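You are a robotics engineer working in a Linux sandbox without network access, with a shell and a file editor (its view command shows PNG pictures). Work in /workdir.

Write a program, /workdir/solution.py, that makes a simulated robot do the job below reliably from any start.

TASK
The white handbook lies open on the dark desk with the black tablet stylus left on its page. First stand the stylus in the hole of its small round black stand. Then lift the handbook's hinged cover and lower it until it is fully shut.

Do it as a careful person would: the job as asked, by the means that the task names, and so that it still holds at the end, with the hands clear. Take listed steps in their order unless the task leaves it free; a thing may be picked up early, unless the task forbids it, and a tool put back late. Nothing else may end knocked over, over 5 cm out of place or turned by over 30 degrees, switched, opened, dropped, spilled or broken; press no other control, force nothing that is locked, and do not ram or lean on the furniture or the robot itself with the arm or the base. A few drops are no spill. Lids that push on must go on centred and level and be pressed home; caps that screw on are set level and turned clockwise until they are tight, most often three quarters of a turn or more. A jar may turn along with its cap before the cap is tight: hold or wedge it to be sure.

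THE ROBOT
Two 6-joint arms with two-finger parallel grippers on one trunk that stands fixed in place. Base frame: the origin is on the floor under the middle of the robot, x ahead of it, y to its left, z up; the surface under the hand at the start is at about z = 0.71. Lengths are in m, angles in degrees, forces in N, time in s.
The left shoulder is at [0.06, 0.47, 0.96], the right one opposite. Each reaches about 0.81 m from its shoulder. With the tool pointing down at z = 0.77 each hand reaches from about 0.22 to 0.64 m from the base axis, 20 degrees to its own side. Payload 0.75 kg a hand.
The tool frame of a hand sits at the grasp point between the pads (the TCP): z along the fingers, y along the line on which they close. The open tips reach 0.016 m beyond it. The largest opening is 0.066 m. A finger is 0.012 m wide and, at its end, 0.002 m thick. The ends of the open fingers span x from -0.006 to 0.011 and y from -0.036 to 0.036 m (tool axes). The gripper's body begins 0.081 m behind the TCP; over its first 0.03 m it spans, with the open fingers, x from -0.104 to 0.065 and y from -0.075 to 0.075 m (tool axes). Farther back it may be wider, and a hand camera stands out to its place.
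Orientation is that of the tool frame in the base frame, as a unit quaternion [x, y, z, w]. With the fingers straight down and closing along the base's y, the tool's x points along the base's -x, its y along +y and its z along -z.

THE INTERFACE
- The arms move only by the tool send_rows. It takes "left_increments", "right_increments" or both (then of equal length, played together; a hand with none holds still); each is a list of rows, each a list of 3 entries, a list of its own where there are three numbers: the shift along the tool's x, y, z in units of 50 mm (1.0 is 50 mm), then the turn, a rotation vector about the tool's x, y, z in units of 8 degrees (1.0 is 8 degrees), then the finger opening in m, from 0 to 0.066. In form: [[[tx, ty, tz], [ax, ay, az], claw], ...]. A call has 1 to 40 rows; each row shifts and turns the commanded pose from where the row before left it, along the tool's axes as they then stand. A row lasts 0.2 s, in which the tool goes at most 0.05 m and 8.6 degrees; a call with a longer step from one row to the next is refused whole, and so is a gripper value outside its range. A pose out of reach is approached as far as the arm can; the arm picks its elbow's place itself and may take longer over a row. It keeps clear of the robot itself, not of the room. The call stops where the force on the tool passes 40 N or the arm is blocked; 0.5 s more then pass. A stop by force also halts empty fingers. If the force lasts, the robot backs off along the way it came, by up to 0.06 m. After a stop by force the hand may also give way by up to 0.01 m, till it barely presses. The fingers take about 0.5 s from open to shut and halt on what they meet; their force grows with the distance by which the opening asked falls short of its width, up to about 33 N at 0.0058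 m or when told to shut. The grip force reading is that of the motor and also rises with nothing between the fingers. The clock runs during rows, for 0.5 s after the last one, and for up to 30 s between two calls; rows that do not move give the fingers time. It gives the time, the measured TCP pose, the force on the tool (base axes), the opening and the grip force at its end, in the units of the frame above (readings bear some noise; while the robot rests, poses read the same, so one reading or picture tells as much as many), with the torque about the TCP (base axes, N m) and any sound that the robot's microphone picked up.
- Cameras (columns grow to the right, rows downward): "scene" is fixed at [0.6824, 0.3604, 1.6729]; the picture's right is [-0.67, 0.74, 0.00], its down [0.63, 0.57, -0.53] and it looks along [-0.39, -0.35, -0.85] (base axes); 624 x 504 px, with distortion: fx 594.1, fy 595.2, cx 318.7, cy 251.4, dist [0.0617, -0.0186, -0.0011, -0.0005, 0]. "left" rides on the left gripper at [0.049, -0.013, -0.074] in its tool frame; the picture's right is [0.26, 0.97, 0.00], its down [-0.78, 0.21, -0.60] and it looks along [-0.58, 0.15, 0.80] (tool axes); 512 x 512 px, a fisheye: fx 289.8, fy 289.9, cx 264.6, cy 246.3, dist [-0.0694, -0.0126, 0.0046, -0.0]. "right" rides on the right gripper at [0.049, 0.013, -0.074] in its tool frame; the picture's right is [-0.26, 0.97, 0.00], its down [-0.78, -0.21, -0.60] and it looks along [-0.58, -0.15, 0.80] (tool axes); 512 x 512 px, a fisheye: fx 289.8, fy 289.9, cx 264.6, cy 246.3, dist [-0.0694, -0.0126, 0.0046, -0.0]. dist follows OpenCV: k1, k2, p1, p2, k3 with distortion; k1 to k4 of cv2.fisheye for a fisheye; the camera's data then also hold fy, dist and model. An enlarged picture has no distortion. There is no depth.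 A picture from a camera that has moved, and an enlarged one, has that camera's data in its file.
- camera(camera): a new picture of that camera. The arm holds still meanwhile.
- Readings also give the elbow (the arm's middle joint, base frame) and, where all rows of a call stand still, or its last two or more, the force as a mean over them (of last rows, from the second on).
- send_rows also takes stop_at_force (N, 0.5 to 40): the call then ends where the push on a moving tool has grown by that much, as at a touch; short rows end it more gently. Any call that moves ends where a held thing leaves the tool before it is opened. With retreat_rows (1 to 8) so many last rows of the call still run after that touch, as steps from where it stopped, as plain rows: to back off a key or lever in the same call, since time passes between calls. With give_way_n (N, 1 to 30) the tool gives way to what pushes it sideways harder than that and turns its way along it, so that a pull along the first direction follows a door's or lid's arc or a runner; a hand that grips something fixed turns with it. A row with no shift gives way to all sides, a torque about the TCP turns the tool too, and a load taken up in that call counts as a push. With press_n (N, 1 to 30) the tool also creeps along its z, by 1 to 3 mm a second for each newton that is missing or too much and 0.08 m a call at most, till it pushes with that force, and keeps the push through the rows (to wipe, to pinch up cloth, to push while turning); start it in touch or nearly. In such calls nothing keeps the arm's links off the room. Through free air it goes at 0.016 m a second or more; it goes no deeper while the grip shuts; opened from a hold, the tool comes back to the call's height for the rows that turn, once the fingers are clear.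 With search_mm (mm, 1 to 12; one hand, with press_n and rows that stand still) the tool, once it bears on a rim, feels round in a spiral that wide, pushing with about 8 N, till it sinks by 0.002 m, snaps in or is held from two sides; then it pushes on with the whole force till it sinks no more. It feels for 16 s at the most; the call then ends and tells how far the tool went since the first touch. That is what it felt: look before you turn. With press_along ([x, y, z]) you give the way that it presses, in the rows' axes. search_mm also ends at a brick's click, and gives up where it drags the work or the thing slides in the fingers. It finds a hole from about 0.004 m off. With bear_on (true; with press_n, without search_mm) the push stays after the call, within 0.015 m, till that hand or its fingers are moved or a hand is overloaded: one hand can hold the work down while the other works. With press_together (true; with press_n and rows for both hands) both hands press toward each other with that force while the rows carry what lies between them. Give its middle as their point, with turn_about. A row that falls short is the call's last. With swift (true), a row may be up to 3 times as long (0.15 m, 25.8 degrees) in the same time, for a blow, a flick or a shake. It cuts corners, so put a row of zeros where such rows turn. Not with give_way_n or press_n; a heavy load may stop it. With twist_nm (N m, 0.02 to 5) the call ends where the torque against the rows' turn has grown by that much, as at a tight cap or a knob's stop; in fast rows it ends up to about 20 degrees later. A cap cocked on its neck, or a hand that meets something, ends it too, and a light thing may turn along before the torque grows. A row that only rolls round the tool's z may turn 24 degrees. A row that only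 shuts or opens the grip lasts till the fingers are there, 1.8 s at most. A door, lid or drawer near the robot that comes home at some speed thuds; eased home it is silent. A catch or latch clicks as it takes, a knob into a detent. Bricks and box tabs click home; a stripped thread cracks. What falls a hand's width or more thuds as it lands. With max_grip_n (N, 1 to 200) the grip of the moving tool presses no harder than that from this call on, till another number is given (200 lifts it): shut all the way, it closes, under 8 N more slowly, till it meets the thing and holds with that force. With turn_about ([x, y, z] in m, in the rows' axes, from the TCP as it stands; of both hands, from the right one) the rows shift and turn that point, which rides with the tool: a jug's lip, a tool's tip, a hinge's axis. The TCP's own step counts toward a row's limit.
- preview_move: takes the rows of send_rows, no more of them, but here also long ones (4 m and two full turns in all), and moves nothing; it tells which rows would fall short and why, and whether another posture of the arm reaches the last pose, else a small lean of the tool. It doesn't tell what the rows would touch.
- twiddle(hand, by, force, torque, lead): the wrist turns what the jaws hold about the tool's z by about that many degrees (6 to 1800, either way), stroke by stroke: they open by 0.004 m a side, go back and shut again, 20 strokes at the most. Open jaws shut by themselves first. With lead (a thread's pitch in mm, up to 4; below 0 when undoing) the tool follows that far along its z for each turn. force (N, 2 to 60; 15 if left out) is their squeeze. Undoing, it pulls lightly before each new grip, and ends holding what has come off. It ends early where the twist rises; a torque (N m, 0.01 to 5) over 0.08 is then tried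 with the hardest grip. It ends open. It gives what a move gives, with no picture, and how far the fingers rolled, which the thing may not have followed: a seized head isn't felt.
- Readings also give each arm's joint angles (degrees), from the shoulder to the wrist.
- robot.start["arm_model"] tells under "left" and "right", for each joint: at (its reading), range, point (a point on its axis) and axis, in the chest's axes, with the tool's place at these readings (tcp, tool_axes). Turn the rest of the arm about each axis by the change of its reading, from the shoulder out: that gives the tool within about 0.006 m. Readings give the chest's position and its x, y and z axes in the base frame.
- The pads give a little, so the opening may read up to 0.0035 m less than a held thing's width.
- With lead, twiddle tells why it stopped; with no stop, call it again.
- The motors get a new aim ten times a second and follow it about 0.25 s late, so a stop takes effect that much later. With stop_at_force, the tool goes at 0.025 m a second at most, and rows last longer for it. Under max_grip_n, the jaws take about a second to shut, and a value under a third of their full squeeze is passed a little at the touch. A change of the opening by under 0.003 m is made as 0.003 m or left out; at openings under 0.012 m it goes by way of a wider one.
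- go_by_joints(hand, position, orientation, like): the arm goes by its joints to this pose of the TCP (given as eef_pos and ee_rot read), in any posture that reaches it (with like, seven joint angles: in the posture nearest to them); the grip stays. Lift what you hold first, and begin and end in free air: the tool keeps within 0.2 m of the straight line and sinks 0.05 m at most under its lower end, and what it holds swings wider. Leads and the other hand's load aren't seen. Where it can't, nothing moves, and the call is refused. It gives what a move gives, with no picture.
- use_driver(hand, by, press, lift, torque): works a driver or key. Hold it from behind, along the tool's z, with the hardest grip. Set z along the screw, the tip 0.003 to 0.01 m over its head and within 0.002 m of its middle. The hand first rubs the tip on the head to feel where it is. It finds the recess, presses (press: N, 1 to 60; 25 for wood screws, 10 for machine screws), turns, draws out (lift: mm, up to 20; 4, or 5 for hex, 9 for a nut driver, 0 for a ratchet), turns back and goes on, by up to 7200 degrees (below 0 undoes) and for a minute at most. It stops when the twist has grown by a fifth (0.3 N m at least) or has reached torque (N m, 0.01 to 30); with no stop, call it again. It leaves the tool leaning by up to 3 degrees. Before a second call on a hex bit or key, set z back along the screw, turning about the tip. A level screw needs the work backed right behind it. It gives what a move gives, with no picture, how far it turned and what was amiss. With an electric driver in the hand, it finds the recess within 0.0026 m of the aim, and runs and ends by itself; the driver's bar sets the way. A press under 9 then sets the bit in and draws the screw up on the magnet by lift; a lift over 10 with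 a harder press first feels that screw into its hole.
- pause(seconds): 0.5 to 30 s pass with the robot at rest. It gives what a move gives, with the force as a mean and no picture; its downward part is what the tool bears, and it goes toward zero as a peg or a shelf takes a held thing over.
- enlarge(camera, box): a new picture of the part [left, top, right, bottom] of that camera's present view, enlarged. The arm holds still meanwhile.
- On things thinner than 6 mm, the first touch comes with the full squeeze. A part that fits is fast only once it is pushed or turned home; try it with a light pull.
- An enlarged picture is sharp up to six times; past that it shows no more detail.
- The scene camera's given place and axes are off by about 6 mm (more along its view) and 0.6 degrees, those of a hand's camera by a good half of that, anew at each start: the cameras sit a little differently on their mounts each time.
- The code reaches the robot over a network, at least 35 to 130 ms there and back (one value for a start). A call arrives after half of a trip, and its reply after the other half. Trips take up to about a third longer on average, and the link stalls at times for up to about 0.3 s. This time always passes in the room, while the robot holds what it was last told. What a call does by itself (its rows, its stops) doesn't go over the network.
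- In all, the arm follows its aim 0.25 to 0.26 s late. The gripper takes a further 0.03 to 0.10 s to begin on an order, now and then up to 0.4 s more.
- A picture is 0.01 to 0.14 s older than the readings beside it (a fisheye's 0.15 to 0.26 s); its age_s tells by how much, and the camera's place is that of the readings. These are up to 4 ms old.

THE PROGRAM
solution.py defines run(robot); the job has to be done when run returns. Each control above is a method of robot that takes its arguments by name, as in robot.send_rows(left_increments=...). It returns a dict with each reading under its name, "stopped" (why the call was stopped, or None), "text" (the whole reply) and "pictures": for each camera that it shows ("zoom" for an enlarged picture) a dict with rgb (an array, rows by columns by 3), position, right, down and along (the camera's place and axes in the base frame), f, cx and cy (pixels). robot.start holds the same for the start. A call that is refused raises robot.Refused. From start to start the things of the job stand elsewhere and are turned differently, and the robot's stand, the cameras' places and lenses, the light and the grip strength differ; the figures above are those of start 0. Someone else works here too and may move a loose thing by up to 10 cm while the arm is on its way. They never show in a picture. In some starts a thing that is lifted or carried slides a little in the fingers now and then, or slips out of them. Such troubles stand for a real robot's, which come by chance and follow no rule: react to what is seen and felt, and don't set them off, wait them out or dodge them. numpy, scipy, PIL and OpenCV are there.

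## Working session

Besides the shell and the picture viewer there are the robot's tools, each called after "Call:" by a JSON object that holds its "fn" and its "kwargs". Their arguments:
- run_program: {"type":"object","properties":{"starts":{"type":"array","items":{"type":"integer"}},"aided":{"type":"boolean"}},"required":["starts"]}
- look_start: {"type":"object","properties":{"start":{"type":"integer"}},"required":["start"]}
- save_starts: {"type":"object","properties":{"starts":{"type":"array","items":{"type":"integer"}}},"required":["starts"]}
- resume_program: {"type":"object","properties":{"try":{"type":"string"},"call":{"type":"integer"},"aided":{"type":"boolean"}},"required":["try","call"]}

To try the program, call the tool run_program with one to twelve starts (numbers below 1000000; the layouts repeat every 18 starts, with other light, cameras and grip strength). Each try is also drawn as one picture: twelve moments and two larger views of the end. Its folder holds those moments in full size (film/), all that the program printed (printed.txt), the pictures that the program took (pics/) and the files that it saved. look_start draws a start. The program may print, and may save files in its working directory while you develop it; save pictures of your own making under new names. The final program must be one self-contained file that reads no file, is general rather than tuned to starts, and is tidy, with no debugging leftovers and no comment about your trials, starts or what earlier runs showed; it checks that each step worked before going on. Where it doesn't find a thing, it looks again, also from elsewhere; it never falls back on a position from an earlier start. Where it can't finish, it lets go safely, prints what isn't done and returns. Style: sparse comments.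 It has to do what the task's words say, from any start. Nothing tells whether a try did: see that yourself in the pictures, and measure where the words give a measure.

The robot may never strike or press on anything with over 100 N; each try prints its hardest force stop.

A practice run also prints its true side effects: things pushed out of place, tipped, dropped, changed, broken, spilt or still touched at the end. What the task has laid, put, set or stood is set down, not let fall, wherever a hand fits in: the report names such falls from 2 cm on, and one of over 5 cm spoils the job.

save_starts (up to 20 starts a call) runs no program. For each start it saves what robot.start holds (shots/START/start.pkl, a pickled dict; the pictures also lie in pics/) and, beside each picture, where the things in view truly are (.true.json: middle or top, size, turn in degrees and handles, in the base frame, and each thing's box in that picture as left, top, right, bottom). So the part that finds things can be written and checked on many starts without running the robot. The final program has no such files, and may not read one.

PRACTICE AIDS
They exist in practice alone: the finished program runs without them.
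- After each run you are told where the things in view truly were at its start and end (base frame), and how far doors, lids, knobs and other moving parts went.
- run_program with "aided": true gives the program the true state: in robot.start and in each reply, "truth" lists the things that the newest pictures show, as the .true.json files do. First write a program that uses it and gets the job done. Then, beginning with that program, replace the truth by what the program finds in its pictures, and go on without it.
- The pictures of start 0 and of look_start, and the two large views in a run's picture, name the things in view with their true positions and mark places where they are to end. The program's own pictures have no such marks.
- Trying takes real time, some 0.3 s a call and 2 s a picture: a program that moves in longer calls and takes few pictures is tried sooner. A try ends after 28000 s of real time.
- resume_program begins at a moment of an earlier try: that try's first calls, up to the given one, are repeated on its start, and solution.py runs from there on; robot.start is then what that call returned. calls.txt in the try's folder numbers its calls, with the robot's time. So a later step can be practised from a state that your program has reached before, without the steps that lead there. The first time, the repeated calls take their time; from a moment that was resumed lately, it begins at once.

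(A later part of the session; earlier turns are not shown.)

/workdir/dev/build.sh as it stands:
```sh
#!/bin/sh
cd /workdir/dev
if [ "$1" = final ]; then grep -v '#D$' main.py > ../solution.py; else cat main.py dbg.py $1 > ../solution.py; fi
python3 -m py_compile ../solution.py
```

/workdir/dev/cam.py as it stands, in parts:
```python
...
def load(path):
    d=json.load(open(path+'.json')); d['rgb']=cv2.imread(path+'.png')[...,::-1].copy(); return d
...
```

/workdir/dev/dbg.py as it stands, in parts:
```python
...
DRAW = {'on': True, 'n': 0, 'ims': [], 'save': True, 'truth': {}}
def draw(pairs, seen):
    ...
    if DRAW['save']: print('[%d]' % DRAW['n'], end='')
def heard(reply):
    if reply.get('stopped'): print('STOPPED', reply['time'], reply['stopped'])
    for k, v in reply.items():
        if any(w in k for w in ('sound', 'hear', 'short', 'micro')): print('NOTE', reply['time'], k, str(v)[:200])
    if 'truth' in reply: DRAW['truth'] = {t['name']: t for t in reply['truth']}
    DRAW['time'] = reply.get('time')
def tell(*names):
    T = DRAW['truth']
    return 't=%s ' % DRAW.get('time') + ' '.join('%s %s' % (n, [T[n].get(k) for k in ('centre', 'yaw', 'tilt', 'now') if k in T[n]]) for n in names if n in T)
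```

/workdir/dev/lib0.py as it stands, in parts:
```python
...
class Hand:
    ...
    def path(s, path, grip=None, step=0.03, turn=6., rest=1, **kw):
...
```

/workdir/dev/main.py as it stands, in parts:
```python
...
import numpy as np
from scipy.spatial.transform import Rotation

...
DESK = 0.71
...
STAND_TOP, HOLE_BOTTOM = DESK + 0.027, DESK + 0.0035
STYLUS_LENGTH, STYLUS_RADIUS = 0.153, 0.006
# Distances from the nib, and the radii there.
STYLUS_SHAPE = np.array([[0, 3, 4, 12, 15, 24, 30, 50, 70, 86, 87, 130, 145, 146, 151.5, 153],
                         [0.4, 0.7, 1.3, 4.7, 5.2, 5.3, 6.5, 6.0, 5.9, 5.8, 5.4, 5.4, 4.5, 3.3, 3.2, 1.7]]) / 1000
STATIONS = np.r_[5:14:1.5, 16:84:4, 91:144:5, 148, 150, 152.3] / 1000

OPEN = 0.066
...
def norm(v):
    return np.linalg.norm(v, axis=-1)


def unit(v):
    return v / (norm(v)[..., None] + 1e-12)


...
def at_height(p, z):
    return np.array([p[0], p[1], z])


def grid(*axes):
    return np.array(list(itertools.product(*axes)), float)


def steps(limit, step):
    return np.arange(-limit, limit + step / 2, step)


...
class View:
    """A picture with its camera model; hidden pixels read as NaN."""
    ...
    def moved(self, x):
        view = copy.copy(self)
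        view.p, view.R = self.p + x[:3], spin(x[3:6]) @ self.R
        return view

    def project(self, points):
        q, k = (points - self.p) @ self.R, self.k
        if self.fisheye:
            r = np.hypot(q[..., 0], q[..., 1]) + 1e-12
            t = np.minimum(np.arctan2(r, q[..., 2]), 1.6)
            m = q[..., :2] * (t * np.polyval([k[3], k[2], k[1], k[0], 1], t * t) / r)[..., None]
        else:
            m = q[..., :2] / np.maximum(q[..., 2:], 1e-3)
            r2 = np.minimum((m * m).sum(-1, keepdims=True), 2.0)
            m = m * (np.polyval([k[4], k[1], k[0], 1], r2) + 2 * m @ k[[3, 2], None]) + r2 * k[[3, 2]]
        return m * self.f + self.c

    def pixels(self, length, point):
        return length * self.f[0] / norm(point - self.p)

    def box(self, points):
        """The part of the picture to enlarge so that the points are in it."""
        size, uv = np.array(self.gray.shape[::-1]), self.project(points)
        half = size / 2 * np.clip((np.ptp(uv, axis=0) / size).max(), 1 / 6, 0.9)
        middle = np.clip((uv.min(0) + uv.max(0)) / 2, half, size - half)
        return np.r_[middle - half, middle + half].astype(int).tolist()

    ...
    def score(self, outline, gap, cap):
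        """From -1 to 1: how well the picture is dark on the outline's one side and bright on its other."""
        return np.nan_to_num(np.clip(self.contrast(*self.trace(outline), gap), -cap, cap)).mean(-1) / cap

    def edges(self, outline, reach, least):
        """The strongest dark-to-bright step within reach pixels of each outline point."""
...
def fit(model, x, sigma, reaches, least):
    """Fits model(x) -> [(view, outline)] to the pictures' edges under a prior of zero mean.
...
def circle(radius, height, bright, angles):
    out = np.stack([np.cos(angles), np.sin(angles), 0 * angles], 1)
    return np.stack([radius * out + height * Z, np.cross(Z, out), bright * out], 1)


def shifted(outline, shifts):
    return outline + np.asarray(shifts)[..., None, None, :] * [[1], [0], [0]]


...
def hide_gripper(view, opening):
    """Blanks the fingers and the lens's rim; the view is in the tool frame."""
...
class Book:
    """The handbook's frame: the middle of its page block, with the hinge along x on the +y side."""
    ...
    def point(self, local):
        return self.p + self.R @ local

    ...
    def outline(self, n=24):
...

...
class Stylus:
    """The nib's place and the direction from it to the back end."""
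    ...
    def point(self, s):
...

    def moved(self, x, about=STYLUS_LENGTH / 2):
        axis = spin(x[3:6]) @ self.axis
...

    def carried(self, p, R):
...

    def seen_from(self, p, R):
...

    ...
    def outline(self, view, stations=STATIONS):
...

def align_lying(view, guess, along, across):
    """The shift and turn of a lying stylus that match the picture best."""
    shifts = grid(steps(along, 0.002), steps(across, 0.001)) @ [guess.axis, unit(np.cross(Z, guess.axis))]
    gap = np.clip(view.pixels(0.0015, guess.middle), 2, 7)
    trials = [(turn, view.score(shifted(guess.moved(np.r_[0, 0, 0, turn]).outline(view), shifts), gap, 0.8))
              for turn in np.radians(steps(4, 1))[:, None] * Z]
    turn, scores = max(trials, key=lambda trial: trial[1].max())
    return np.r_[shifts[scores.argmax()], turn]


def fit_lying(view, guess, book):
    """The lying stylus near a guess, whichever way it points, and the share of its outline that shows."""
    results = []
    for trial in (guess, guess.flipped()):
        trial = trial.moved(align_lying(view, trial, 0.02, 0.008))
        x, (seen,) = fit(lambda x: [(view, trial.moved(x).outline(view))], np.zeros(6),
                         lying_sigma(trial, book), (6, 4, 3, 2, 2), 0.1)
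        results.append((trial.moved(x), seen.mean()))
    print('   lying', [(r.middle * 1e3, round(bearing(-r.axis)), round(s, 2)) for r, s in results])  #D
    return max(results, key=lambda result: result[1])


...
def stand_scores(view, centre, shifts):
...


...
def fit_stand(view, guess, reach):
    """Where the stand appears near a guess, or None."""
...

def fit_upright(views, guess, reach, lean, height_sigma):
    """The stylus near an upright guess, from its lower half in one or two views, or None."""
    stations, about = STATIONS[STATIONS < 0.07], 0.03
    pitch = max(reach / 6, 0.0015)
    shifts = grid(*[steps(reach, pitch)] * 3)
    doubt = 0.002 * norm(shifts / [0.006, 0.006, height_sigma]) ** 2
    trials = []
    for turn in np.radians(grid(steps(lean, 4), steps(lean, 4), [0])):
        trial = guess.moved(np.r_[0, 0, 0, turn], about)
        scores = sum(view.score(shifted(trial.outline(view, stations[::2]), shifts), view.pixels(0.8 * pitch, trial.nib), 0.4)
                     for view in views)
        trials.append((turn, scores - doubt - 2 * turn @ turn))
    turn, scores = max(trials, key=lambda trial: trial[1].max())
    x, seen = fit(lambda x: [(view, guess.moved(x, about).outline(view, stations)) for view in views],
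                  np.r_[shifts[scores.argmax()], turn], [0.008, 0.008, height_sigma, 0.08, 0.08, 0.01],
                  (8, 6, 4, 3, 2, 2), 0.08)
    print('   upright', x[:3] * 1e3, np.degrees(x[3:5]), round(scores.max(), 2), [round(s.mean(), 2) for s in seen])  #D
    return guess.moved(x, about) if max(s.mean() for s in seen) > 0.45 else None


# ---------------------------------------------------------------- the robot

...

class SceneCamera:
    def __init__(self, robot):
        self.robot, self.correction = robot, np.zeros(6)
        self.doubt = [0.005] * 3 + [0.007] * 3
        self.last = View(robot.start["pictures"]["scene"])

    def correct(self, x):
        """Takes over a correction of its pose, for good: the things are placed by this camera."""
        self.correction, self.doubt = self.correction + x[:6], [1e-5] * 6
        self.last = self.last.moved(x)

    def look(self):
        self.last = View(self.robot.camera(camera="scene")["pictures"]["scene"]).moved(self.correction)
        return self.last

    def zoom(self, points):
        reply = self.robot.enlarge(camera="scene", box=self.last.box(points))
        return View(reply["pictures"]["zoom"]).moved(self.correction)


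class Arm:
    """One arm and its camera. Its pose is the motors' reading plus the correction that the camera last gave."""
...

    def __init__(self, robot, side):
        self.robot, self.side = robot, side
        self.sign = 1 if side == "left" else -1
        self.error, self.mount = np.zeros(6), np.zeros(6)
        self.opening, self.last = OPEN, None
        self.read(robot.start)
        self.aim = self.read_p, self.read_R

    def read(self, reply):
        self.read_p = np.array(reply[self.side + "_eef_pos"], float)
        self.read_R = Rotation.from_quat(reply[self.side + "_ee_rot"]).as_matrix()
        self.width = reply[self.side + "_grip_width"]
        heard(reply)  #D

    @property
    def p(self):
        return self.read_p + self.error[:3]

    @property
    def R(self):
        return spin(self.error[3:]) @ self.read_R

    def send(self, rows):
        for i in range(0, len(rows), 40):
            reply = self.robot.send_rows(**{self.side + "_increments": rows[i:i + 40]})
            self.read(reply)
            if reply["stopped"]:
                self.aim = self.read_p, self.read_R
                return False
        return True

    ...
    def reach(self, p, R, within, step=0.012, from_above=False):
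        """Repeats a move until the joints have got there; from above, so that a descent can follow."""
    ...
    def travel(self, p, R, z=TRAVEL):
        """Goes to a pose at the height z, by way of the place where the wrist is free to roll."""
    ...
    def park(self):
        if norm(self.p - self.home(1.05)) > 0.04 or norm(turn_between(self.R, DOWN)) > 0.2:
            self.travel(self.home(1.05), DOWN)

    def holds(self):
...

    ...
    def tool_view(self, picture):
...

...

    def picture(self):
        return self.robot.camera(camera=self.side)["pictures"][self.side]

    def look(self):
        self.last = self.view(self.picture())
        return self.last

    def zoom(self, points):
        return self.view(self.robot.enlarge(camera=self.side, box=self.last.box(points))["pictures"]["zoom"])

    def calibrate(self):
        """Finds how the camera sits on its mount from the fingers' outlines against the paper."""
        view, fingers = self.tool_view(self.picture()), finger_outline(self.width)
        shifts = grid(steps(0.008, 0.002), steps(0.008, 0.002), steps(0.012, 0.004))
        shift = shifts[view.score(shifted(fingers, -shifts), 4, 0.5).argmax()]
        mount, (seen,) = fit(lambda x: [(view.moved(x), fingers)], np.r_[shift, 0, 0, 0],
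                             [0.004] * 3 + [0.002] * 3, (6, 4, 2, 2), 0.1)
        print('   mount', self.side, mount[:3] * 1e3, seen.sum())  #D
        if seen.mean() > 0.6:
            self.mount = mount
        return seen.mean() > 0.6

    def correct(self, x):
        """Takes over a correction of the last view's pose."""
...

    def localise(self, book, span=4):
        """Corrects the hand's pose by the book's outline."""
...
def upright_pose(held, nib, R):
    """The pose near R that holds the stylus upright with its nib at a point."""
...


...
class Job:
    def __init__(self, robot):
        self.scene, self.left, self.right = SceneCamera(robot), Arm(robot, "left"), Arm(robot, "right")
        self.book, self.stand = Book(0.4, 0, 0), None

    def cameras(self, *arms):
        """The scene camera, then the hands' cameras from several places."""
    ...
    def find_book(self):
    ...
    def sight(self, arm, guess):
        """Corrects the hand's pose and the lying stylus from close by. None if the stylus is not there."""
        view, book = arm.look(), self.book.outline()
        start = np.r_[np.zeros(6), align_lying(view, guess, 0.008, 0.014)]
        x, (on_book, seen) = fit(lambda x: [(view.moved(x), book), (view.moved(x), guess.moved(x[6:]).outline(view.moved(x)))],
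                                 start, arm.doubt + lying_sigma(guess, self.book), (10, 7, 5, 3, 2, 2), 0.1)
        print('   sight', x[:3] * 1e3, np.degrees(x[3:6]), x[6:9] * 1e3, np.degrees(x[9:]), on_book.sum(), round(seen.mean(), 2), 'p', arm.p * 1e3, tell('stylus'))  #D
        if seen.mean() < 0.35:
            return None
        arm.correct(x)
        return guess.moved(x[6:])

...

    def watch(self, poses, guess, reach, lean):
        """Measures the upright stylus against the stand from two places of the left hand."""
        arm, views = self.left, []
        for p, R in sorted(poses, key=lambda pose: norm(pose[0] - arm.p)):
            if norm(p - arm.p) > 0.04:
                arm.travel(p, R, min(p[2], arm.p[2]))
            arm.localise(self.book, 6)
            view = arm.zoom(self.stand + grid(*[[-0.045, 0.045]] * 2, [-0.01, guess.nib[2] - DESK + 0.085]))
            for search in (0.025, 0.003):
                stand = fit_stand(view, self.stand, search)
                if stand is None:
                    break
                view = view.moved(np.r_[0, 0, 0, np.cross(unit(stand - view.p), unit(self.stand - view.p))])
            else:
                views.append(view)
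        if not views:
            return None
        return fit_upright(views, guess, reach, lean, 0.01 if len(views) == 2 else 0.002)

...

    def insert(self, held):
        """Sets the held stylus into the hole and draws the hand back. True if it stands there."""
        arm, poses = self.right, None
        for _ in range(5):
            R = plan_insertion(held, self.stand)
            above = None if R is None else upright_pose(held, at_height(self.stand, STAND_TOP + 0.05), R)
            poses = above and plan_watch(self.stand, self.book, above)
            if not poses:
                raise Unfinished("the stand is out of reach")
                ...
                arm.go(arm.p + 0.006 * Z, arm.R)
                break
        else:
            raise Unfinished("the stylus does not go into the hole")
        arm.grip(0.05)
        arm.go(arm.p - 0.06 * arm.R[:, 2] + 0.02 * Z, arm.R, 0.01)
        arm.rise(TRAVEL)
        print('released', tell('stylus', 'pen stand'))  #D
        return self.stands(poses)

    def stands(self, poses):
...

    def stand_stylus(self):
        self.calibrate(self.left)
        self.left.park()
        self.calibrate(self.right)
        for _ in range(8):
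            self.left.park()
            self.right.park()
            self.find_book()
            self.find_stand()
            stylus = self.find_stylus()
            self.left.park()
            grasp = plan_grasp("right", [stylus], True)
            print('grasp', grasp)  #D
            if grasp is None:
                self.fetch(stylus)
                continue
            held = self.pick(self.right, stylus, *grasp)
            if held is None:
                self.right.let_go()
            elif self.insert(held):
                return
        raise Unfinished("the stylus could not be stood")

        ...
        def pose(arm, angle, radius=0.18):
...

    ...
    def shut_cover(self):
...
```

```bash
cd /workdir; ls runs/012_start2/pics | grep zoom.png | tr '\n' ' '
cat > dev/t14.py <<'EOF'
import sys; sys.path.insert(0,'/workdir/dev')
from cam import load
exec(open('/workdir/dev/main.py').read()+open('/workdir/dev/dbg.py').read()); DRAW['save']=False
from scipy.optimize import least_squares
D='/workdir/runs/012_start2/pics/'
stand=np.array([0.49,-0.245,DESK])
def aligned(name):
    v=View(load(D+name))
    # search
    best=None
    sh=grid(steps(0.05,0.001),steps(0.05,0.001))@v.R.T[:2]
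    g=stand+sh[stand_scores(v,stand,sh).argmax()]
    v=v.moved(np.r_[0,0,0,np.cross(unit(g-v.p),unit(stand-v.p))])
    s=fit_stand(v,stand,0.003)
    v=v.moved(np.r_[0,0,0,np.cross(unit(s-v.p),unit(stand-v.p))])
    return v
st=np.arange(1,76,1)/1000
out=[]
for name,mid in [('063_zoom',[0.485,-0.253,0.847]),('088_zoom',[0.488,-0.242,0.839]),('104_zoom',[0.489,-0.244,0.835])]:
    v=aligned(name)
    g=Stylus(np.array(mid)-STYLUS_LENGTH/2*Z,Z)
    across=unit(np.cross(Z,g.nib-v.p)); stations=STATIONS[STATIONS<0.07]
    shifts=grid(steps(0.012,0.0007),steps(0.012,0.001))@[across,Z]
    tr=[(t,v.score(shifted(g.moved(np.r_[0,0,0,t],0.03).outline(v,stations),shifts),3,0.4)) for t in np.radians(steps(6,1))[:,None]*np.cross(across,Z)]
    t,sc=max(tr,key=lambda a:a[1].max())
    x,seen=fit(lambda x:[(v,g.moved(x,0.03).outline(v,stations))],np.r_[shifts[sc.argmax()],t],[0.001,0.001,0.01,0.02,0.02,0.01]*np.array([5,1,1,1,3,1]),(6,4,3,2,2),0.08)
    s=g.moved(x,0.03); print(name,x[:3]*1e3,seen[0].mean(),sc.max(),v.pixels(0.001,s.nib))
    # rectified strip
    ss=np.arange(-8,80,0.2)/1000; ww=np.arange(-12,12,0.2)/1000
    ac=unit(np.cross(s.axis,s.nib-v.p))
    P=s.point(ss)[:,None]+ww[:,None]*ac
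    uv=v.project(P).astype(np.float32)
    im=cv2.remap(v.rgb[...,::-1].copy(),uv[...,0],uv[...,1],cv2.INTER_CUBIC)
    im=cv2.resize(np.clip(im.astype(float)*2.2,0,255).astype(np.uint8),None,fx=2,fy=2)
    # model
    o=s.outline(v,st)[:,0]
    for p in o:
        n=np.cross(s.axis,ac); q=v.p+(p-v.p)*((s.nib-v.p)@n)/((p-v.p)@n)
        cv2.circle(im,(int(round(((q-s.nib)@ac*1e3+12)*10)),int(round(((q-s.nib)@s.axis*1e3+8)*10))),1,(0,255,0),-1)
    out.append(im)
    o=s.outline(v,st); f,n,ok=v.edges(o,4,0.05); d=((f-v.project(o[:,0]))*n).sum(1)/v.pixels(0.001,s.nib)
    print(np.round(d.reshape(2,-1).mean(0)[::2],1))
cv2.imwrite('/tmp/m.png',np.hstack(out))
EOF
python3 dev/t14.py
```

```text
019_zoom.png 021_zoom.png 036_zoom.png 038_zoom.png 063_zoom.png 067_zoom.png 084_zoom.png 088_zoom.png 104_zoom.png 109_zoom.png 112_zoom.png 117_zoom.png 121_zoom.png 133_zoom.png 137_zoom.png 164_zoom.png 168_zoom.png 174_zoom.png 175_zoom.png 176_zoom.png 177_zoom.png 182_zoom.png 183_zoom.png 184_zoom.png 185_zoom.png 191_zoom.png 192_zoom.png 193_zoom.png 194_zoom.png 199_zoom.png 201_zoom.png 202_zoom.png 203_zoom.png 204_zoom.png 209_zoom.png 210_zoom.png 211_zoom.png 212_zoom.png 217_zoom.png 218_zoom.png 219_zoom.png 220_zoom.png 227_zoom.png 228_zoom.png 229_zoom.png 230_zoom.png 236_zoom.png 237_zoom.png 238_zoom.png 239_zoom.png 244_zoom.png 245_zoom.png 246_zoom.png 247_zoom.png 250_zoom.png 251_zoom.png 252_zoom.png 253_zoom.png    stand [ 491.5 -245.8  710.4] hole 1.0 23 15 4
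063_zoom [ 1.1  0.2 -4.7] 0.775 1.0 2.3814149409981566
[ 1.1 -0.1 -0.7 -0.4  0.   0.2  0.1 -0.   0.1  0.2  0.1  0.1  0.  -0.3 -0.4 -0.1  0.2  0.3  0.2  0.2  0.2  0.2  0.2  0.2  0.1  0.2  0.1  0.1  0.1  0.1  0.   0.1  0.1  0.1  0.   0.4  0.2  0.2]
   stand [ 490.4 -244.8  710.3] hole 1.0 21 19 1
088_zoom [ 1.8  0.3 -9. ] 0.8 1.0 2.760785311569859
[-0.1 -0.  -0.5 -0.2  0.2  0.4  0.2  0.1  0.1  0.1  0.1  0.3  0.1 -0.3 -0.5 -0.2  0.2  0.4  0.4  0.4  0.3  0.4  0.2  0.3  0.3  0.3  0.2  0.1  0.1  0.1  0.1  0.1  0.1  0.1  0.1  0.1  0.4 -0.1]
   stand [ 489.8 -245.5  710.3] hole 1.0 21 11 1
104_zoom [ 0.6  0.2 -5.9] 0.775 1.0 2.64411404311221
[ 0.3 -0.  -0.3  0.   0.3  0.4  0.2  0.2  0.2  0.2  0.2  0.2  0.  -0.3 -0.5 -0.3  0.2  0.3  0.4  0.3  0.2  0.3  0.2  0.2  0.2  0.2  0.2  0.1  0.   0.   0.1  0.1 -0.1  0.1  0.1  0.  -0.1  0.2]
```

View /tmp/m.png

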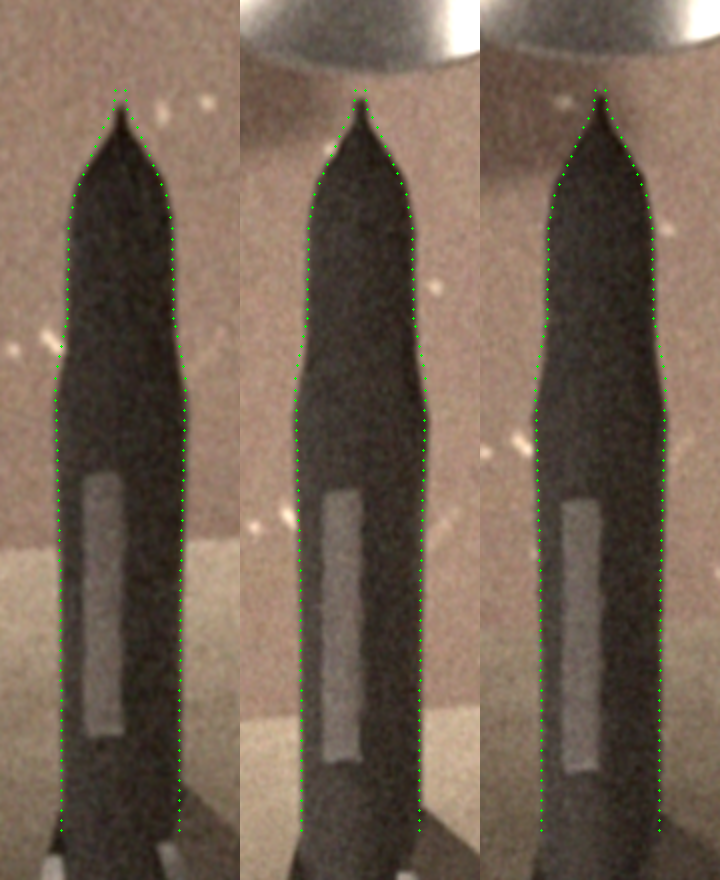

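```bash
cd /workdir; cat > dev/t15.py <<'EOF'
import sys; sys.path.insert(0,'/workdir/dev')
from cam import load
exec(open('/workdir/dev/main.py').read()+open('/workdir/dev/dbg.py').read()); DRAW['save']=False
D='/workdir/runs/012_start2/pics/'
out=[]
for name,mount,pos,ax in [('103_left',[-2,3.9,1.7],[0.049,-0.013,-0.074],[[0.26,0.97,0],[-0.78,0.21,-0.6],[-0.58,0.15,0.8]]),('004_left',[-2,3.9,1.7],[0.049,-0.013,-0.074],[[0.26,0.97,0],[-0.78,0.21,-0.6],[-0.58,0.15,0.8]]),('012_right',[-0.3,-2.5,0.3],[0.049,0.013,-0.074],[[-0.26,0.97,0],[-0.78,-0.21,-0.6],[-0.58,-0.15,0.8]])]:
    v=View(load(D+name)); v.p=np.array(pos)+np.array(mount)/1e3; v.R=Rotation.from_matrix(np.array(ax).T).as_matrix()
    hide_gripper(v,0.066)
    im=(255*(v.rgb[...,::-1]/255.)**0.6).astype(np.uint8).copy()
    im=cv2.resize(im,None,fx=2,fy=2); m=cv2.resize(np.isnan(v.gray).astype(np.uint8),None,fx=2,fy=2,interpolation=cv2.INTER_NEAREST)
    cv2.drawContours(im,cv2.findContours(m,cv2.RETR_LIST,cv2.CHAIN_APPROX_NONE)[0],-1,(0,255,0),1)
    out.append(im[200:900])
cv2.imwrite('/tmp/m.png',np.vstack(out[:2]))
EOF
python3 dev/t15.py
```

```text
(no output)
```

View /tmp/m.png

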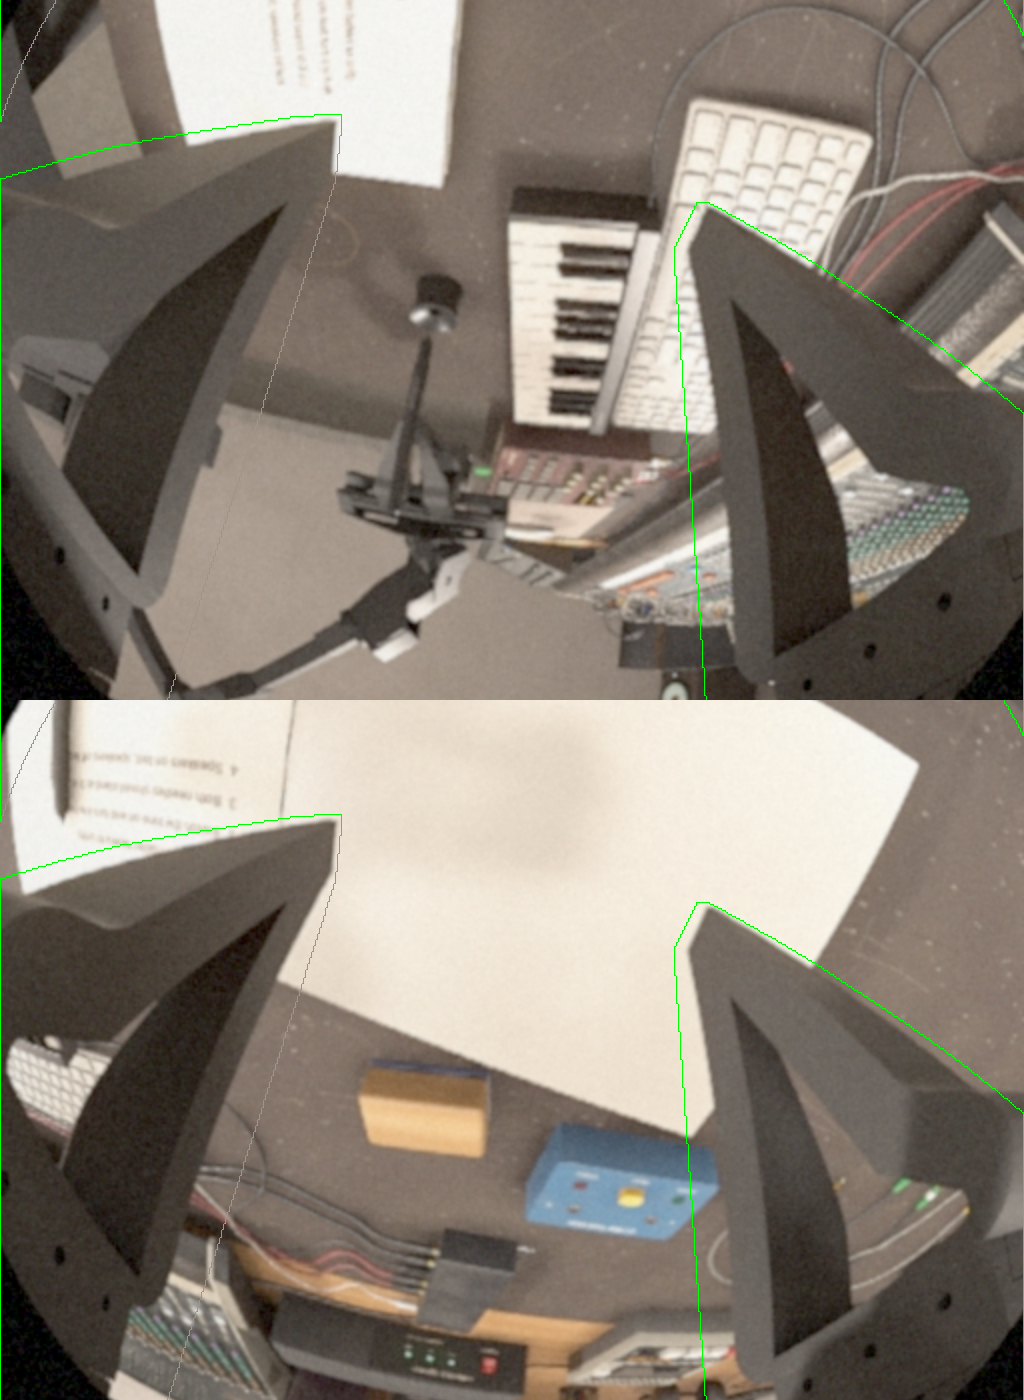

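```bash
cd /workdir; cat > dev/off.py <<'EOF'
import sys; sys.path.insert(0,'/workdir/dev')
from cam import load
exec(open('/workdir/dev/main.py').read()+open('/workdir/dev/dbg.py').read()); DRAW['save']=False
import json
def fake_arm(side,path,mount,err,width=0.066):
    pic=load(path); v=View(pic)
    s=1 if side=='left' else -1
    v0=View(load('/workdir/start0/pics/000_'+side))
    p0={'left':[0.3219,0.1486,1.0452],'right':[0.315,-0.1612,1.0823]}[side]; q0={'left':[0.001,1,0.005,-0.003],'right':[-0.001,1,-0.003,-0.004]}[side]
    R0=Rotation.from_quat(q0).as_matrix(); tp=R0.T@(v0.p-p0); tR=R0.T@v0.R
    a=Arm.__new__(Arm); a.side=side; a.read_R=v.R@tR.T; a.read_p=v.p-a.read_R@tp; a.width=width
    a.mount=np.r_[np.array(mount)/1e3,0,0,0]; a.error=np.r_[np.array(err[:3])/1e3,np.radians(err[3:])]
    a.picture=lambda:pic
    return a
def show(ims,cols=3,path='/tmp/m.png',size=None):
    ims=[cv2.resize(i,(size or ims[0].shape[1],size or ims[0].shape[0])) for i in ims]
    while len(ims)%cols: ims.append(0*ims[0])
    cv2.imwrite(path,np.vstack([np.hstack(ims[i:i+cols]) for i in range(0,len(ims),cols)]))
EOF
cat > dev/t16.py <<'EOF'
exec(open('/workdir/dev/off.py').read())
a=fake_arm('left','/workdir/runs/012_start2/pics/103_left',[-2,3.9,1.7],[-0.3,6.2,6.1,-2.2,-2.6,-0.1])
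book=Book(0.3884,0.0136,-0.8)
view,outline=a.look(),book.outline()
draw([(view,outline)],[np.ones(len(outline),bool)])
turns=np.radians(grid(*[steps(6,2)]*3))
trials = np.einsum("nij,mki->nmkj", Rotation.from_rotvec(turns).as_matrix(), shifted(outline[::2], -view.p))
sc=view.score(shifted(trials, view.p), 8, 0.7) - 0.3 * norm(turns) ** 2
for i in np.argsort(-sc)[:5]: print(np.degrees(turns[i]),sc[i])
draw([(view.moved(np.r_[0,0,0,turns[sc.argmax()]]),outline)],[np.ones(len(outline),bool)])
a.localise(book,6)
show(DRAW['ims'],3,size=600)
EOF
python3 dev/t16.py
```

```text
[ 0.  0. -2.] 0.40241223687403366
[2. 2. 4.] 0.3923600165460176
[0. 0. 0.] 0.3888888888888889
[0. 2. 2.] 0.3858997731676703
[2. 2. 2.] 0.38463939941567454
   localise left [-1.7  0.8 -1.4] [0.5 0.1 0.4] [ 8 20 17  0  4  0] err [-1.6  7.4  4.1] [-1.7 -2.5  0.3] 
```

View /tmp/m.png

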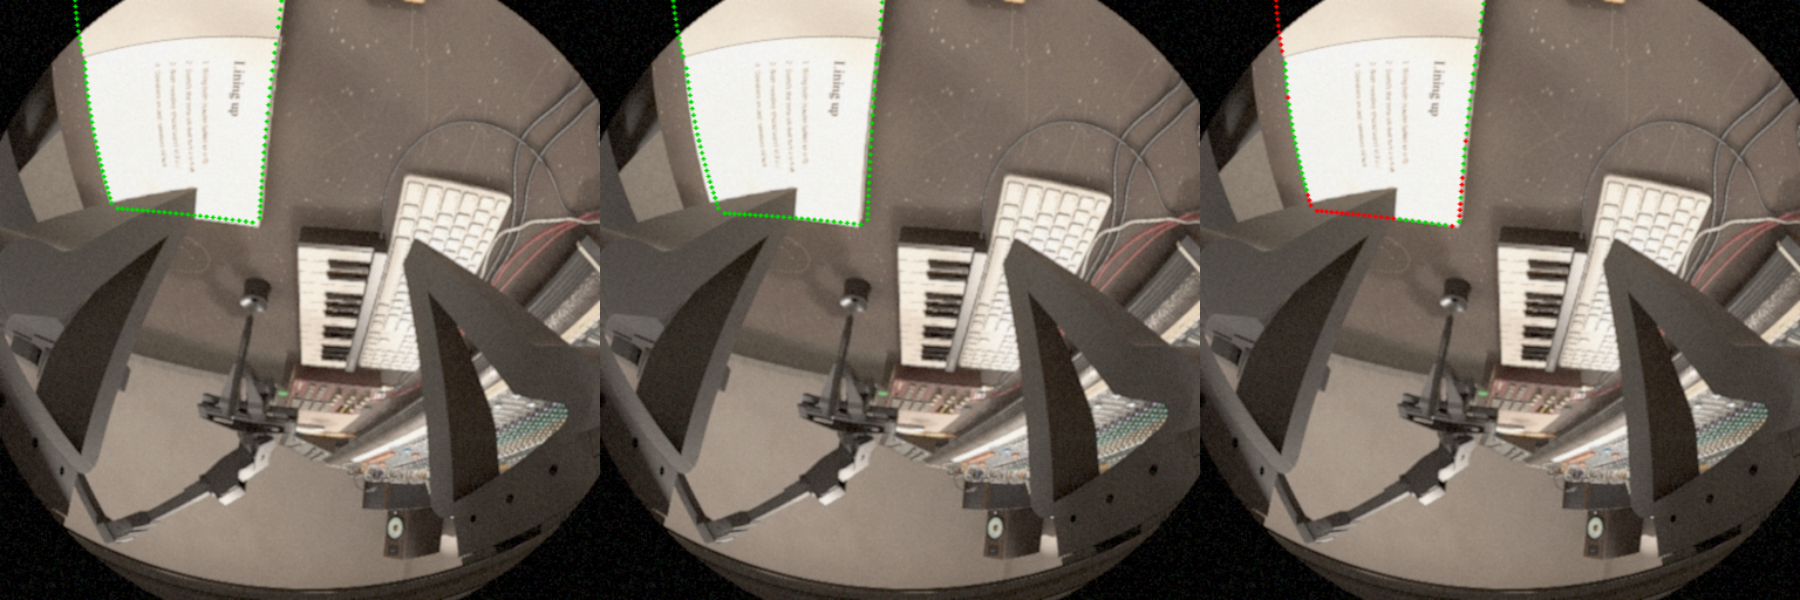

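```bash
cd /workdir/runs/012_start2/pics; for f in 062 066 083 087 103 108 116 120 132 136 163 167; do echo -n "$f "; cut -c1-170 ${f}_left.json; echo; done; ls *_left.json | tr '\n' ' '
```

```text
062 {"position": [0.5255, 0.1705, 1.0264], "right": [0.991, 0.1082, -0.0794], "down": [0.1265, -0.5567, 0.8211], "along": [0.0446, -0.8236, -0.5653], "f": 289.8, "cx": 264.6,

066 {"position": [0.1874, 0.0101, 1.0155], "right": [0.4493, 0.8915, -0.0593], "down": [0.5904, -0.2464, 0.7686], "along": [0.6705, -0.3803, -0.6369], "f": 289.8, "cx": 264.6

083 {"position": [0.187, 0.0085, 1.0146], "right": [0.4501, 0.8911, -0.0578], "down": [0.5895, -0.2479, 0.7688], "along": [0.6707, -0.3801, -0.6369], "f": 289.8, "cx": 264.6,

087 {"position": [0.5296, 0.1678, 1.0169], "right": [0.9878, 0.1291, -0.0862], "down": [0.1461, -0.5852, 0.7976], "along": [0.0526, -0.8005, -0.597], "f": 289.8, "cx": 264.6,

103 {"position": [0.5305, 0.1675, 0.9968], "right": [0.9834, 0.137, -0.1185], "down": [0.1775, -0.6005, 0.7797], "along": [0.0357, -0.7879, -0.6148], "f": 289.8, "cx": 264.6,

108 {"position": [0.1958, 0.0168, 1.0125], "right": [0.4613, 0.886, -0.0475], "down": [0.5934, -0.2683, 0.7589], "along": [0.6596, -0.3782, -0.6495], "f": 289.8, "cx": 264.6,

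116 {"position": [0.1957, 0.0159, 1.0125], "right": [0.4618, 0.8857, -0.0492], "down": [0.5923, -0.2665, 0.7604], "along": [0.6603, -0.3802, -0.6475], "f": 289.8, "cx": 264.6

120 {"position": [0.5295, 0.1695, 1.0074], "right": [0.9852, 0.1258, -0.1166], "down": [0.1688, -0.5897, 0.7898], "along": [0.0306, -0.7978, -0.6022], "f": 289.8, "cx": 264.6

132 {"position": [0.531, 0.1691, 1.0055], "right": [0.9852, 0.1289, -0.1131], "down": [0.1676, -0.5851, 0.7934], "along": [0.0361, -0.8006, -0.5981], "f": 289.8, "cx": 264.6,

136 {"position": [0.1962, 0.0051, 1.0231], "right": [0.4488, 0.8908, -0.0712], "down": [0.5731, -0.2257, 0.7878], "along": [0.6857, -0.3943, -0.6119], "f": 289.8, "cx": 264.6

163 {"position": [0.1961, 0.0032, 1.0217], "right": [0.4508, 0.8898, -0.0712], "down": [0.5711, -0.2262, 0.7891], "along": [0.6859, -0.3963, -0.6103], "f": 289.8, "cx": 264.6

167 {"position": [0.5287, 0.1692, 1.0137], "right": [0.9873, 0.1282, -0.0937], "down": [0.1519, -0.5909, 0.7923], "along": [0.0462, -0.7965, -0.6029], "f": 289.8, "cx": 264.6

000_left.json 004_left.json 005_left.json 062_left.json 066_left.json 083_left.json 087_left.json 103_left.json 108_left.json 116_left.json 120_left.json 132_left.json 136_left.json 163_left.json 167_left.json 180_left.json 181_left.json 189_left.json 190_left.json 197_left.json 198_left.json 225_left.json 226_left.json 234_left.json 235_left.json 242_left.json 243_left.json 
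```

```bash
cd /workdir; cp dev/main.py dev/main_v1.py; python3 - <<'EOF'
import re
s=open('dev/main.py').read()
def rep(a,b,n=1):
    global s
    assert s.count(a)>=1,a
    assert n==0 or s.count(a)==n,(s.count(a),a)
    s=s.replace(a,b)
def between(a,b,new):
    global s
    i=s.index(a); j=s.index(b,i)
    s=s[:i]+new+s[j:]
rep("from scipy.spatial.transform import Rotation","from scipy.optimize import least_squares\nfrom scipy.spatial.transform import Rotation")
between("STYLUS_SHAPE = np.array","STATIONS =","""STYLUS_SHAPE = np.array([[0, 4, 5, 11, 15, 26, 32, 50, 70, 86, 87, 130, 145, 146, 151.5, 153],
                         [0.4, 0.7, 1.4, 4.5, 5.3, 5.4, 6.6, 6.2, 6.0, 5.9, 5.4, 5.4, 4.5, 3.3, 3.2, 1.7]]) / 1000
""")
between("def align_lying(","def fit_lying(",'''def align_stylus(view, guess, normal, along, across, degrees, stations=STATIONS, about=STYLUS_LENGTH / 2):
    """The shift and turn of a stylus, in the plane with that normal, that match the picture best."""
    shifts = grid(steps(along, 0.002), steps(across, 0.001)) @ [guess.axis, unit(np.cross(normal, guess.axis))]
    gap, cap = np.clip(view.pixels(0.0015, guess.middle), 2, 7), 0.8 if normal @ Z > 0.9 else 0.4
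    trials = []
    for turn in np.radians(steps(degrees, 1))[:, None] * normal:
        outline = guess.moved(np.r_[0, 0, 0, turn], about).outline(view, stations)
        trials.append((turn, view.score(shifted(outline, shifts), gap, cap) - 30 * norm(shifts) ** 2))
    turn, scores = max(trials, key=lambda trial: trial[1].max())
    return np.r_[shifts[scores.argmax()], turn]


''')
rep("align_lying(view, trial, 0.02, 0.008)","align_stylus(view, trial, Z, 0.02, 0.008, 4)")
rep("align_lying(view, guess, 0.008, 0.014)","align_stylus(view, guess, Z, 0.008, 0.014, 4)")
between("def fit_upright(","# ---------------------------------------------------------------- the robot",'''def centred_on_stand(view, stand, reach):
    """The view, turned so that the stand appears at its place, or None."""
    shifts = grid(steps(reach, 0.0012), steps(reach, 0.0012)) @ view.R.T[:2]
    seems = stand + shifts[stand_scores(view, stand, shifts).argmax()]
    seems = fit_stand(view.turned(seems, stand), stand, 0.002), view.turned(seems, stand)
    return None if seems[0] is None else seems[1].turned(seems[0], stand)


def fit_upright(view, guess, stations, reach, lean):
    """How a stylus near an upright guess appears in one view, and at which stations its sides show."""
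    toward, about = unit(np.cross(guess.axis, np.cross(view.p - guess.nib, guess.axis))), stations.mean()
    start = guess.moved(align_stylus(view, guess, toward, reach, reach, lean, stations, about), about)
    x, (seen,) = fit(lambda x: [(view, start.moved(x, about).outline(view, stations))], np.zeros(6),
                     [0.003, 0.003, 0.003, 0.02, 0.02, 0.02], (5, 4, 3, 2, 2), 0.08)
    print('   upright', (start.moved(x, about).nib - guess.nib) * 1e3, round(seen.mean(), 2), seen.reshape(2, -1)[:, :6].sum(), seen.reshape(2, -1)[:, -3:].sum())  #D
    return start.moved(x, about), seen.reshape(2, -1)


def triangulate(guess, sightings):
    """The stylus near a guess that agrees with each sighting (eye, how it appears, whether its nib shows)."""
    def misses(x):
        stylus, rows = guess.moved(x, 0.03), [x / [0.008, 0.008, 0.008, 0.1, 0.1, 0.1]]
        for eye, seen, nib_shows in sightings:
            across = unit(np.cross(seen.axis, seen.nib - eye))
            rows.append((stylus.point(np.array([0.01, 0.06])) - eye) @ across / 0.0005)
            rows.append([nib_shows * (stylus.nib - eye) @ unit(np.cross(across, seen.nib - eye)) / 0.001])
        return np.concatenate(rows)

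    result = least_squares(misses, np.zeros(6), x_scale=0.01)
    print('   triangulate', result.x[:3] * 1e3, np.degrees(result.x[3:]), result.fun[6:])  #D
    return guess.moved(result.x, 0.03) if np.abs(result.fun[6:]).max() < 3 else None


''')
rep('''    seems = fit_stand(view.turned(seems, stand), stand, 0.002), view.turned(seems, stand)
    return None if seems[0] is None else seems[1].turned(seems[0], stand)
''','''    view = view.turned(seems, stand)
    seems = fit_stand(view, stand, 0.002)
    return None if seems is None else view.turned(seems, stand)
''')
rep('''    def project(self, points):''','''    def turned(self, seems, point):
        """The view in which what seemed to lie at one place lies at another."""
        return self.moved(np.r_[0, 0, 0, np.cross(unit(seems - self.p), unit(point - self.p))])

    def project(self, points):''')
between("class SceneCamera:","    def correct(self, x):\n        \"\"\"Takes over a correction of its pose",'''class Link:
    """The robot's controls and its latest readings."""

    def __init__(self, robot):
        self.robot, self.readings = robot, dict(robot.start)

    def call(self, control, **arguments):
        reply = getattr(self.robot, control)(**arguments)
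        heard(reply, self.readings, arguments)  #D
        self.readings.update(reply)
        return reply

    def picture(self, camera):
        return self.call("camera", camera=camera)["pictures"][camera]

    def enlarged(self, camera, box):
        return self.call("enlarge", camera=camera, box=box)["pictures"]["zoom"]


class SceneCamera:
    def __init__(self, link):
        self.link, self.correction, self.last = link, np.zeros(6), None
        self.doubt = [0.005] * 3 + [0.007] * 3

''')
rep('''View(self.robot.camera(camera="scene")["pictures"]["scene"]).moved''','''View(self.link.picture("scene")).moved''')
rep('''        reply = self.robot.enlarge(camera="scene", box=self.last.box(points))
        return View(reply["pictures"]["zoom"]).moved(self.correction)''','''        return View(self.link.enlarged("scene", self.last.box(points))).moved(self.correction)''')
between("    def __init__(self, robot, side):","    @property\n    def p(self):",'''    def __init__(self, link, side):
        self.link, self.side = link, side
        self.sign = 1 if side == "left" else -1
        self.error, self.mount = np.zeros(6), np.zeros(6)
        self.opening, self.last = OPEN, None
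        self.aim = self.read_p, self.read_R

    @property
    def read_p(self):
        return np.array(self.link.readings[self.side + "_eef_pos"], float)

    @property
    def read_R(self):
        return Rotation.from_quat(self.link.readings[self.side + "_ee_rot"]).as_matrix()

    @property
    def width(self):
        return self.link.readings[self.side + "_grip_width"]

''')
rep('''            reply = self.robot.send_rows(**{self.side + "_increments": rows[i:i + 40]})
            self.read(reply)
            if reply["stopped"]:''','''            if self.link.call("send_rows", **{self.side + "_increments": rows[i:i + 40]})["stopped"]:''')
rep('''    def picture(self):
        return self.robot.camera(camera=self.side)["pictures"][self.side]

''','')
rep("self.view(self.picture())","self.view(self.link.picture(self.side))")
rep("self.tool_view(self.picture())","self.tool_view(self.link.picture(self.side))")
rep('''self.view(self.robot.enlarge(camera=self.side, box=self.last.box(points))["pictures"]["zoom"])''','''self.view(self.link.enlarged(self.side, self.last.box(points)))''')
rep('''        self.scene, self.left, self.right = SceneCamera(robot), Arm(robot, "left"), Arm(robot, "right")''','''        link = Link(robot)
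        self.scene, self.left, self.right = SceneCamera(link), Arm(link, "left"), Arm(link, "right")''')
between("    def watch(self","    def insert(self",'''    def watch(self, poses, held, reach, lean):
        """Measures the held stylus against the stand from two places of the left hand, or gives None."""
        left, right, sightings = self.left, self.right, []
        for p, R in sorted(poses, key=lambda pose: norm(pose[0] - left.p)):
            if norm(p - left.p) > 0.04:
                left.travel(p, R, min(p[2], left.p[2]))
            left.localise(self.book, 6)
            top = held.carried(right.p, right.R).point(0.085)[2] - DESK
            view = centred_on_stand(left.zoom(self.stand + grid(*[[-0.045, 0.045]] * 2, [-0.01, top])), self.stand, 0.03)
            if view is None:
                continue
            stylus, seen = fit_upright(view, held.carried(right.p, right.R), STATIONS[STATIONS < 0.07], reach, lean)
            if seen.mean() > 0.4:
                sightings.append(((view.p - right.p) @ right.R, stylus.seen_from(right.p, right.R), seen[:, :6].sum() >= 6))
        return triangulate(held, sightings) if len(sightings) == 2 else None

    def aim(self, held, R, poses):
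        """Brings the nib just over the hole. Returns the stylus in the tool frame, or None if it was not seen."""
        arm = self.right
        for i, height in enumerate((0.035, 0.012, 0.012, 0.012, 0.012)):
            arm.reach(*upright_pose(held, at_height(self.stand, STAND_TOP + height), R), 0.002 if i else 0.004, from_above=True)
            former, held = held, self.watch(poses, held, *((0.012, 5) if i else (0.026, 12))) if arm.holds() else None
            if held is None:
                return None
            stylus = held.carried(arm.p, arm.R)
            print('aim', (stylus.nib - self.stand) * 1e3, np.degrees(stylus.axis[:2]), 'middle', (stylus.middle - self.stand) * 1e3, tell('stylus', 'pen stand'))  #D
            if (i and norm((arm.R @ (held.nib - former.nib))[:2]) < 0.003
                    and norm((stylus.nib - self.stand)[:2]) < 0.003 and norm(stylus.axis[:2]) < 0.05):
                break
        return held

''')
between("        return self.stands(poses)\n","    def stand_stylus",'''        self.right.park()
        return self.stands()

    def stands(self):
        """Whether two looks show the stylus upright at the stand."""
        upright, count = Stylus(at_height(self.stand, HOLE_BOTTOM), Z), 0
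        for camera in self.cameras(self.left):
            camera.look()
            view = camera.zoom(self.stand + grid(*[[-0.035, 0.035]] * 2, [0, 0.175]))
            count += fit_upright(view, upright, STATIONS[STATIONS > 0.03], 0.018, 9)[1].mean() > 0.5
            if count == 2:
                return True
        return False

''')
open('dev/main.py','w').write(s)
d=open('dev/dbg.py').read()
d=d.replace("def heard(reply):\n","""def heard(reply, old, args):
    for side in ('left', 'right'):
        k = side + '_eef_pos'
        if k not in reply: print('NOREADING', list(reply)[:6]) if not DRAW.get('nr') else None; DRAW['nr'] = True
        elif side + '_increments' not in args and norm(np.subtract(reply[k], old[k])) > 0.003: print('   drift', side, np.subtract(reply[k], old[k]) * 1e3, reply['time'])
    for w in ('thud', 'click', 'sound', 'hear', 'Heard', 'Sound'):
        if w in reply.get('text', ''): i = reply['text'].index(w); print('TEXT', reply['time'], reply['text'][max(i - 60, 0):i + 100].replace(chr(10), ' | ')); break
""")
open('dev/dbg.py','w').write(d)
EOF
cat > dev/r_cover.py <<'EOF'
def run(robot):
    job = Job(robot)
    job.find_book()
    job.stand = np.array([0.4849, -0.2317, DESK])
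    job.left.mount[:3] = np.array([-2, 3.9, 1.7]) / 1e3; job.right.mount[:3] = np.array([-0.3, -2.5, 0.3]) / 1e3
    job.left.error = np.r_[-0.003, 0.008, 0, np.radians([-2.5, -1, 0])]; job.right.error = np.r_[-0.002, 0.018, 0, np.radians([-1, -1.5, 1])]
    job.right.park()
    print('stands', job.stands())
    job.shut_cover()
    job.right.park(); job.left.park()
    print('stands', job.stands())
    job.left.park()
EOF
sh dev/build.sh r_cover.py; grep -n "18[0-9]\.[0-9] s" runs/012_start2/calls.txt; sed -n 's/^\(1[34][0-9]\) /\1 /p' runs/012_start2/calls.txt | tr '\n' ';'
```

```text
137:137 182.1 s send_rows
138:138 184.9 s send_rows
139:139 184.9 s camera
140:140 185.0 s enlarge
130 173.3 s send_rows;131 174.3 s send_rows;132 175.3 s send_rows;133 176.2 s send_rows;134 177.2 s send_rows;135 178.2 s send_rows;136 179.7 s send_rows;137 182.1 s send_rows;138 184.9 s send_rows;139 184.9 s camera;140 185.0 s enlarge;141 191.3 s send_rows;142 191.3 s camera;143 191.4 s enlarge;144 197.5 s send_rows;145 202.7 s send_rows;146 202.8 s camera;147 203.2 s camera;148 203.8 s enlarge;149 203.8 s enlarge;
```

```bash
cd /workdir; sed -i 's/self.travel(self.home(1.05), DOWN)/self.travel(self.home(1.05), DOWN, 1.02)/' dev/main.py; sh dev/build.sh r_cover.py
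```

```text
(no output)
```

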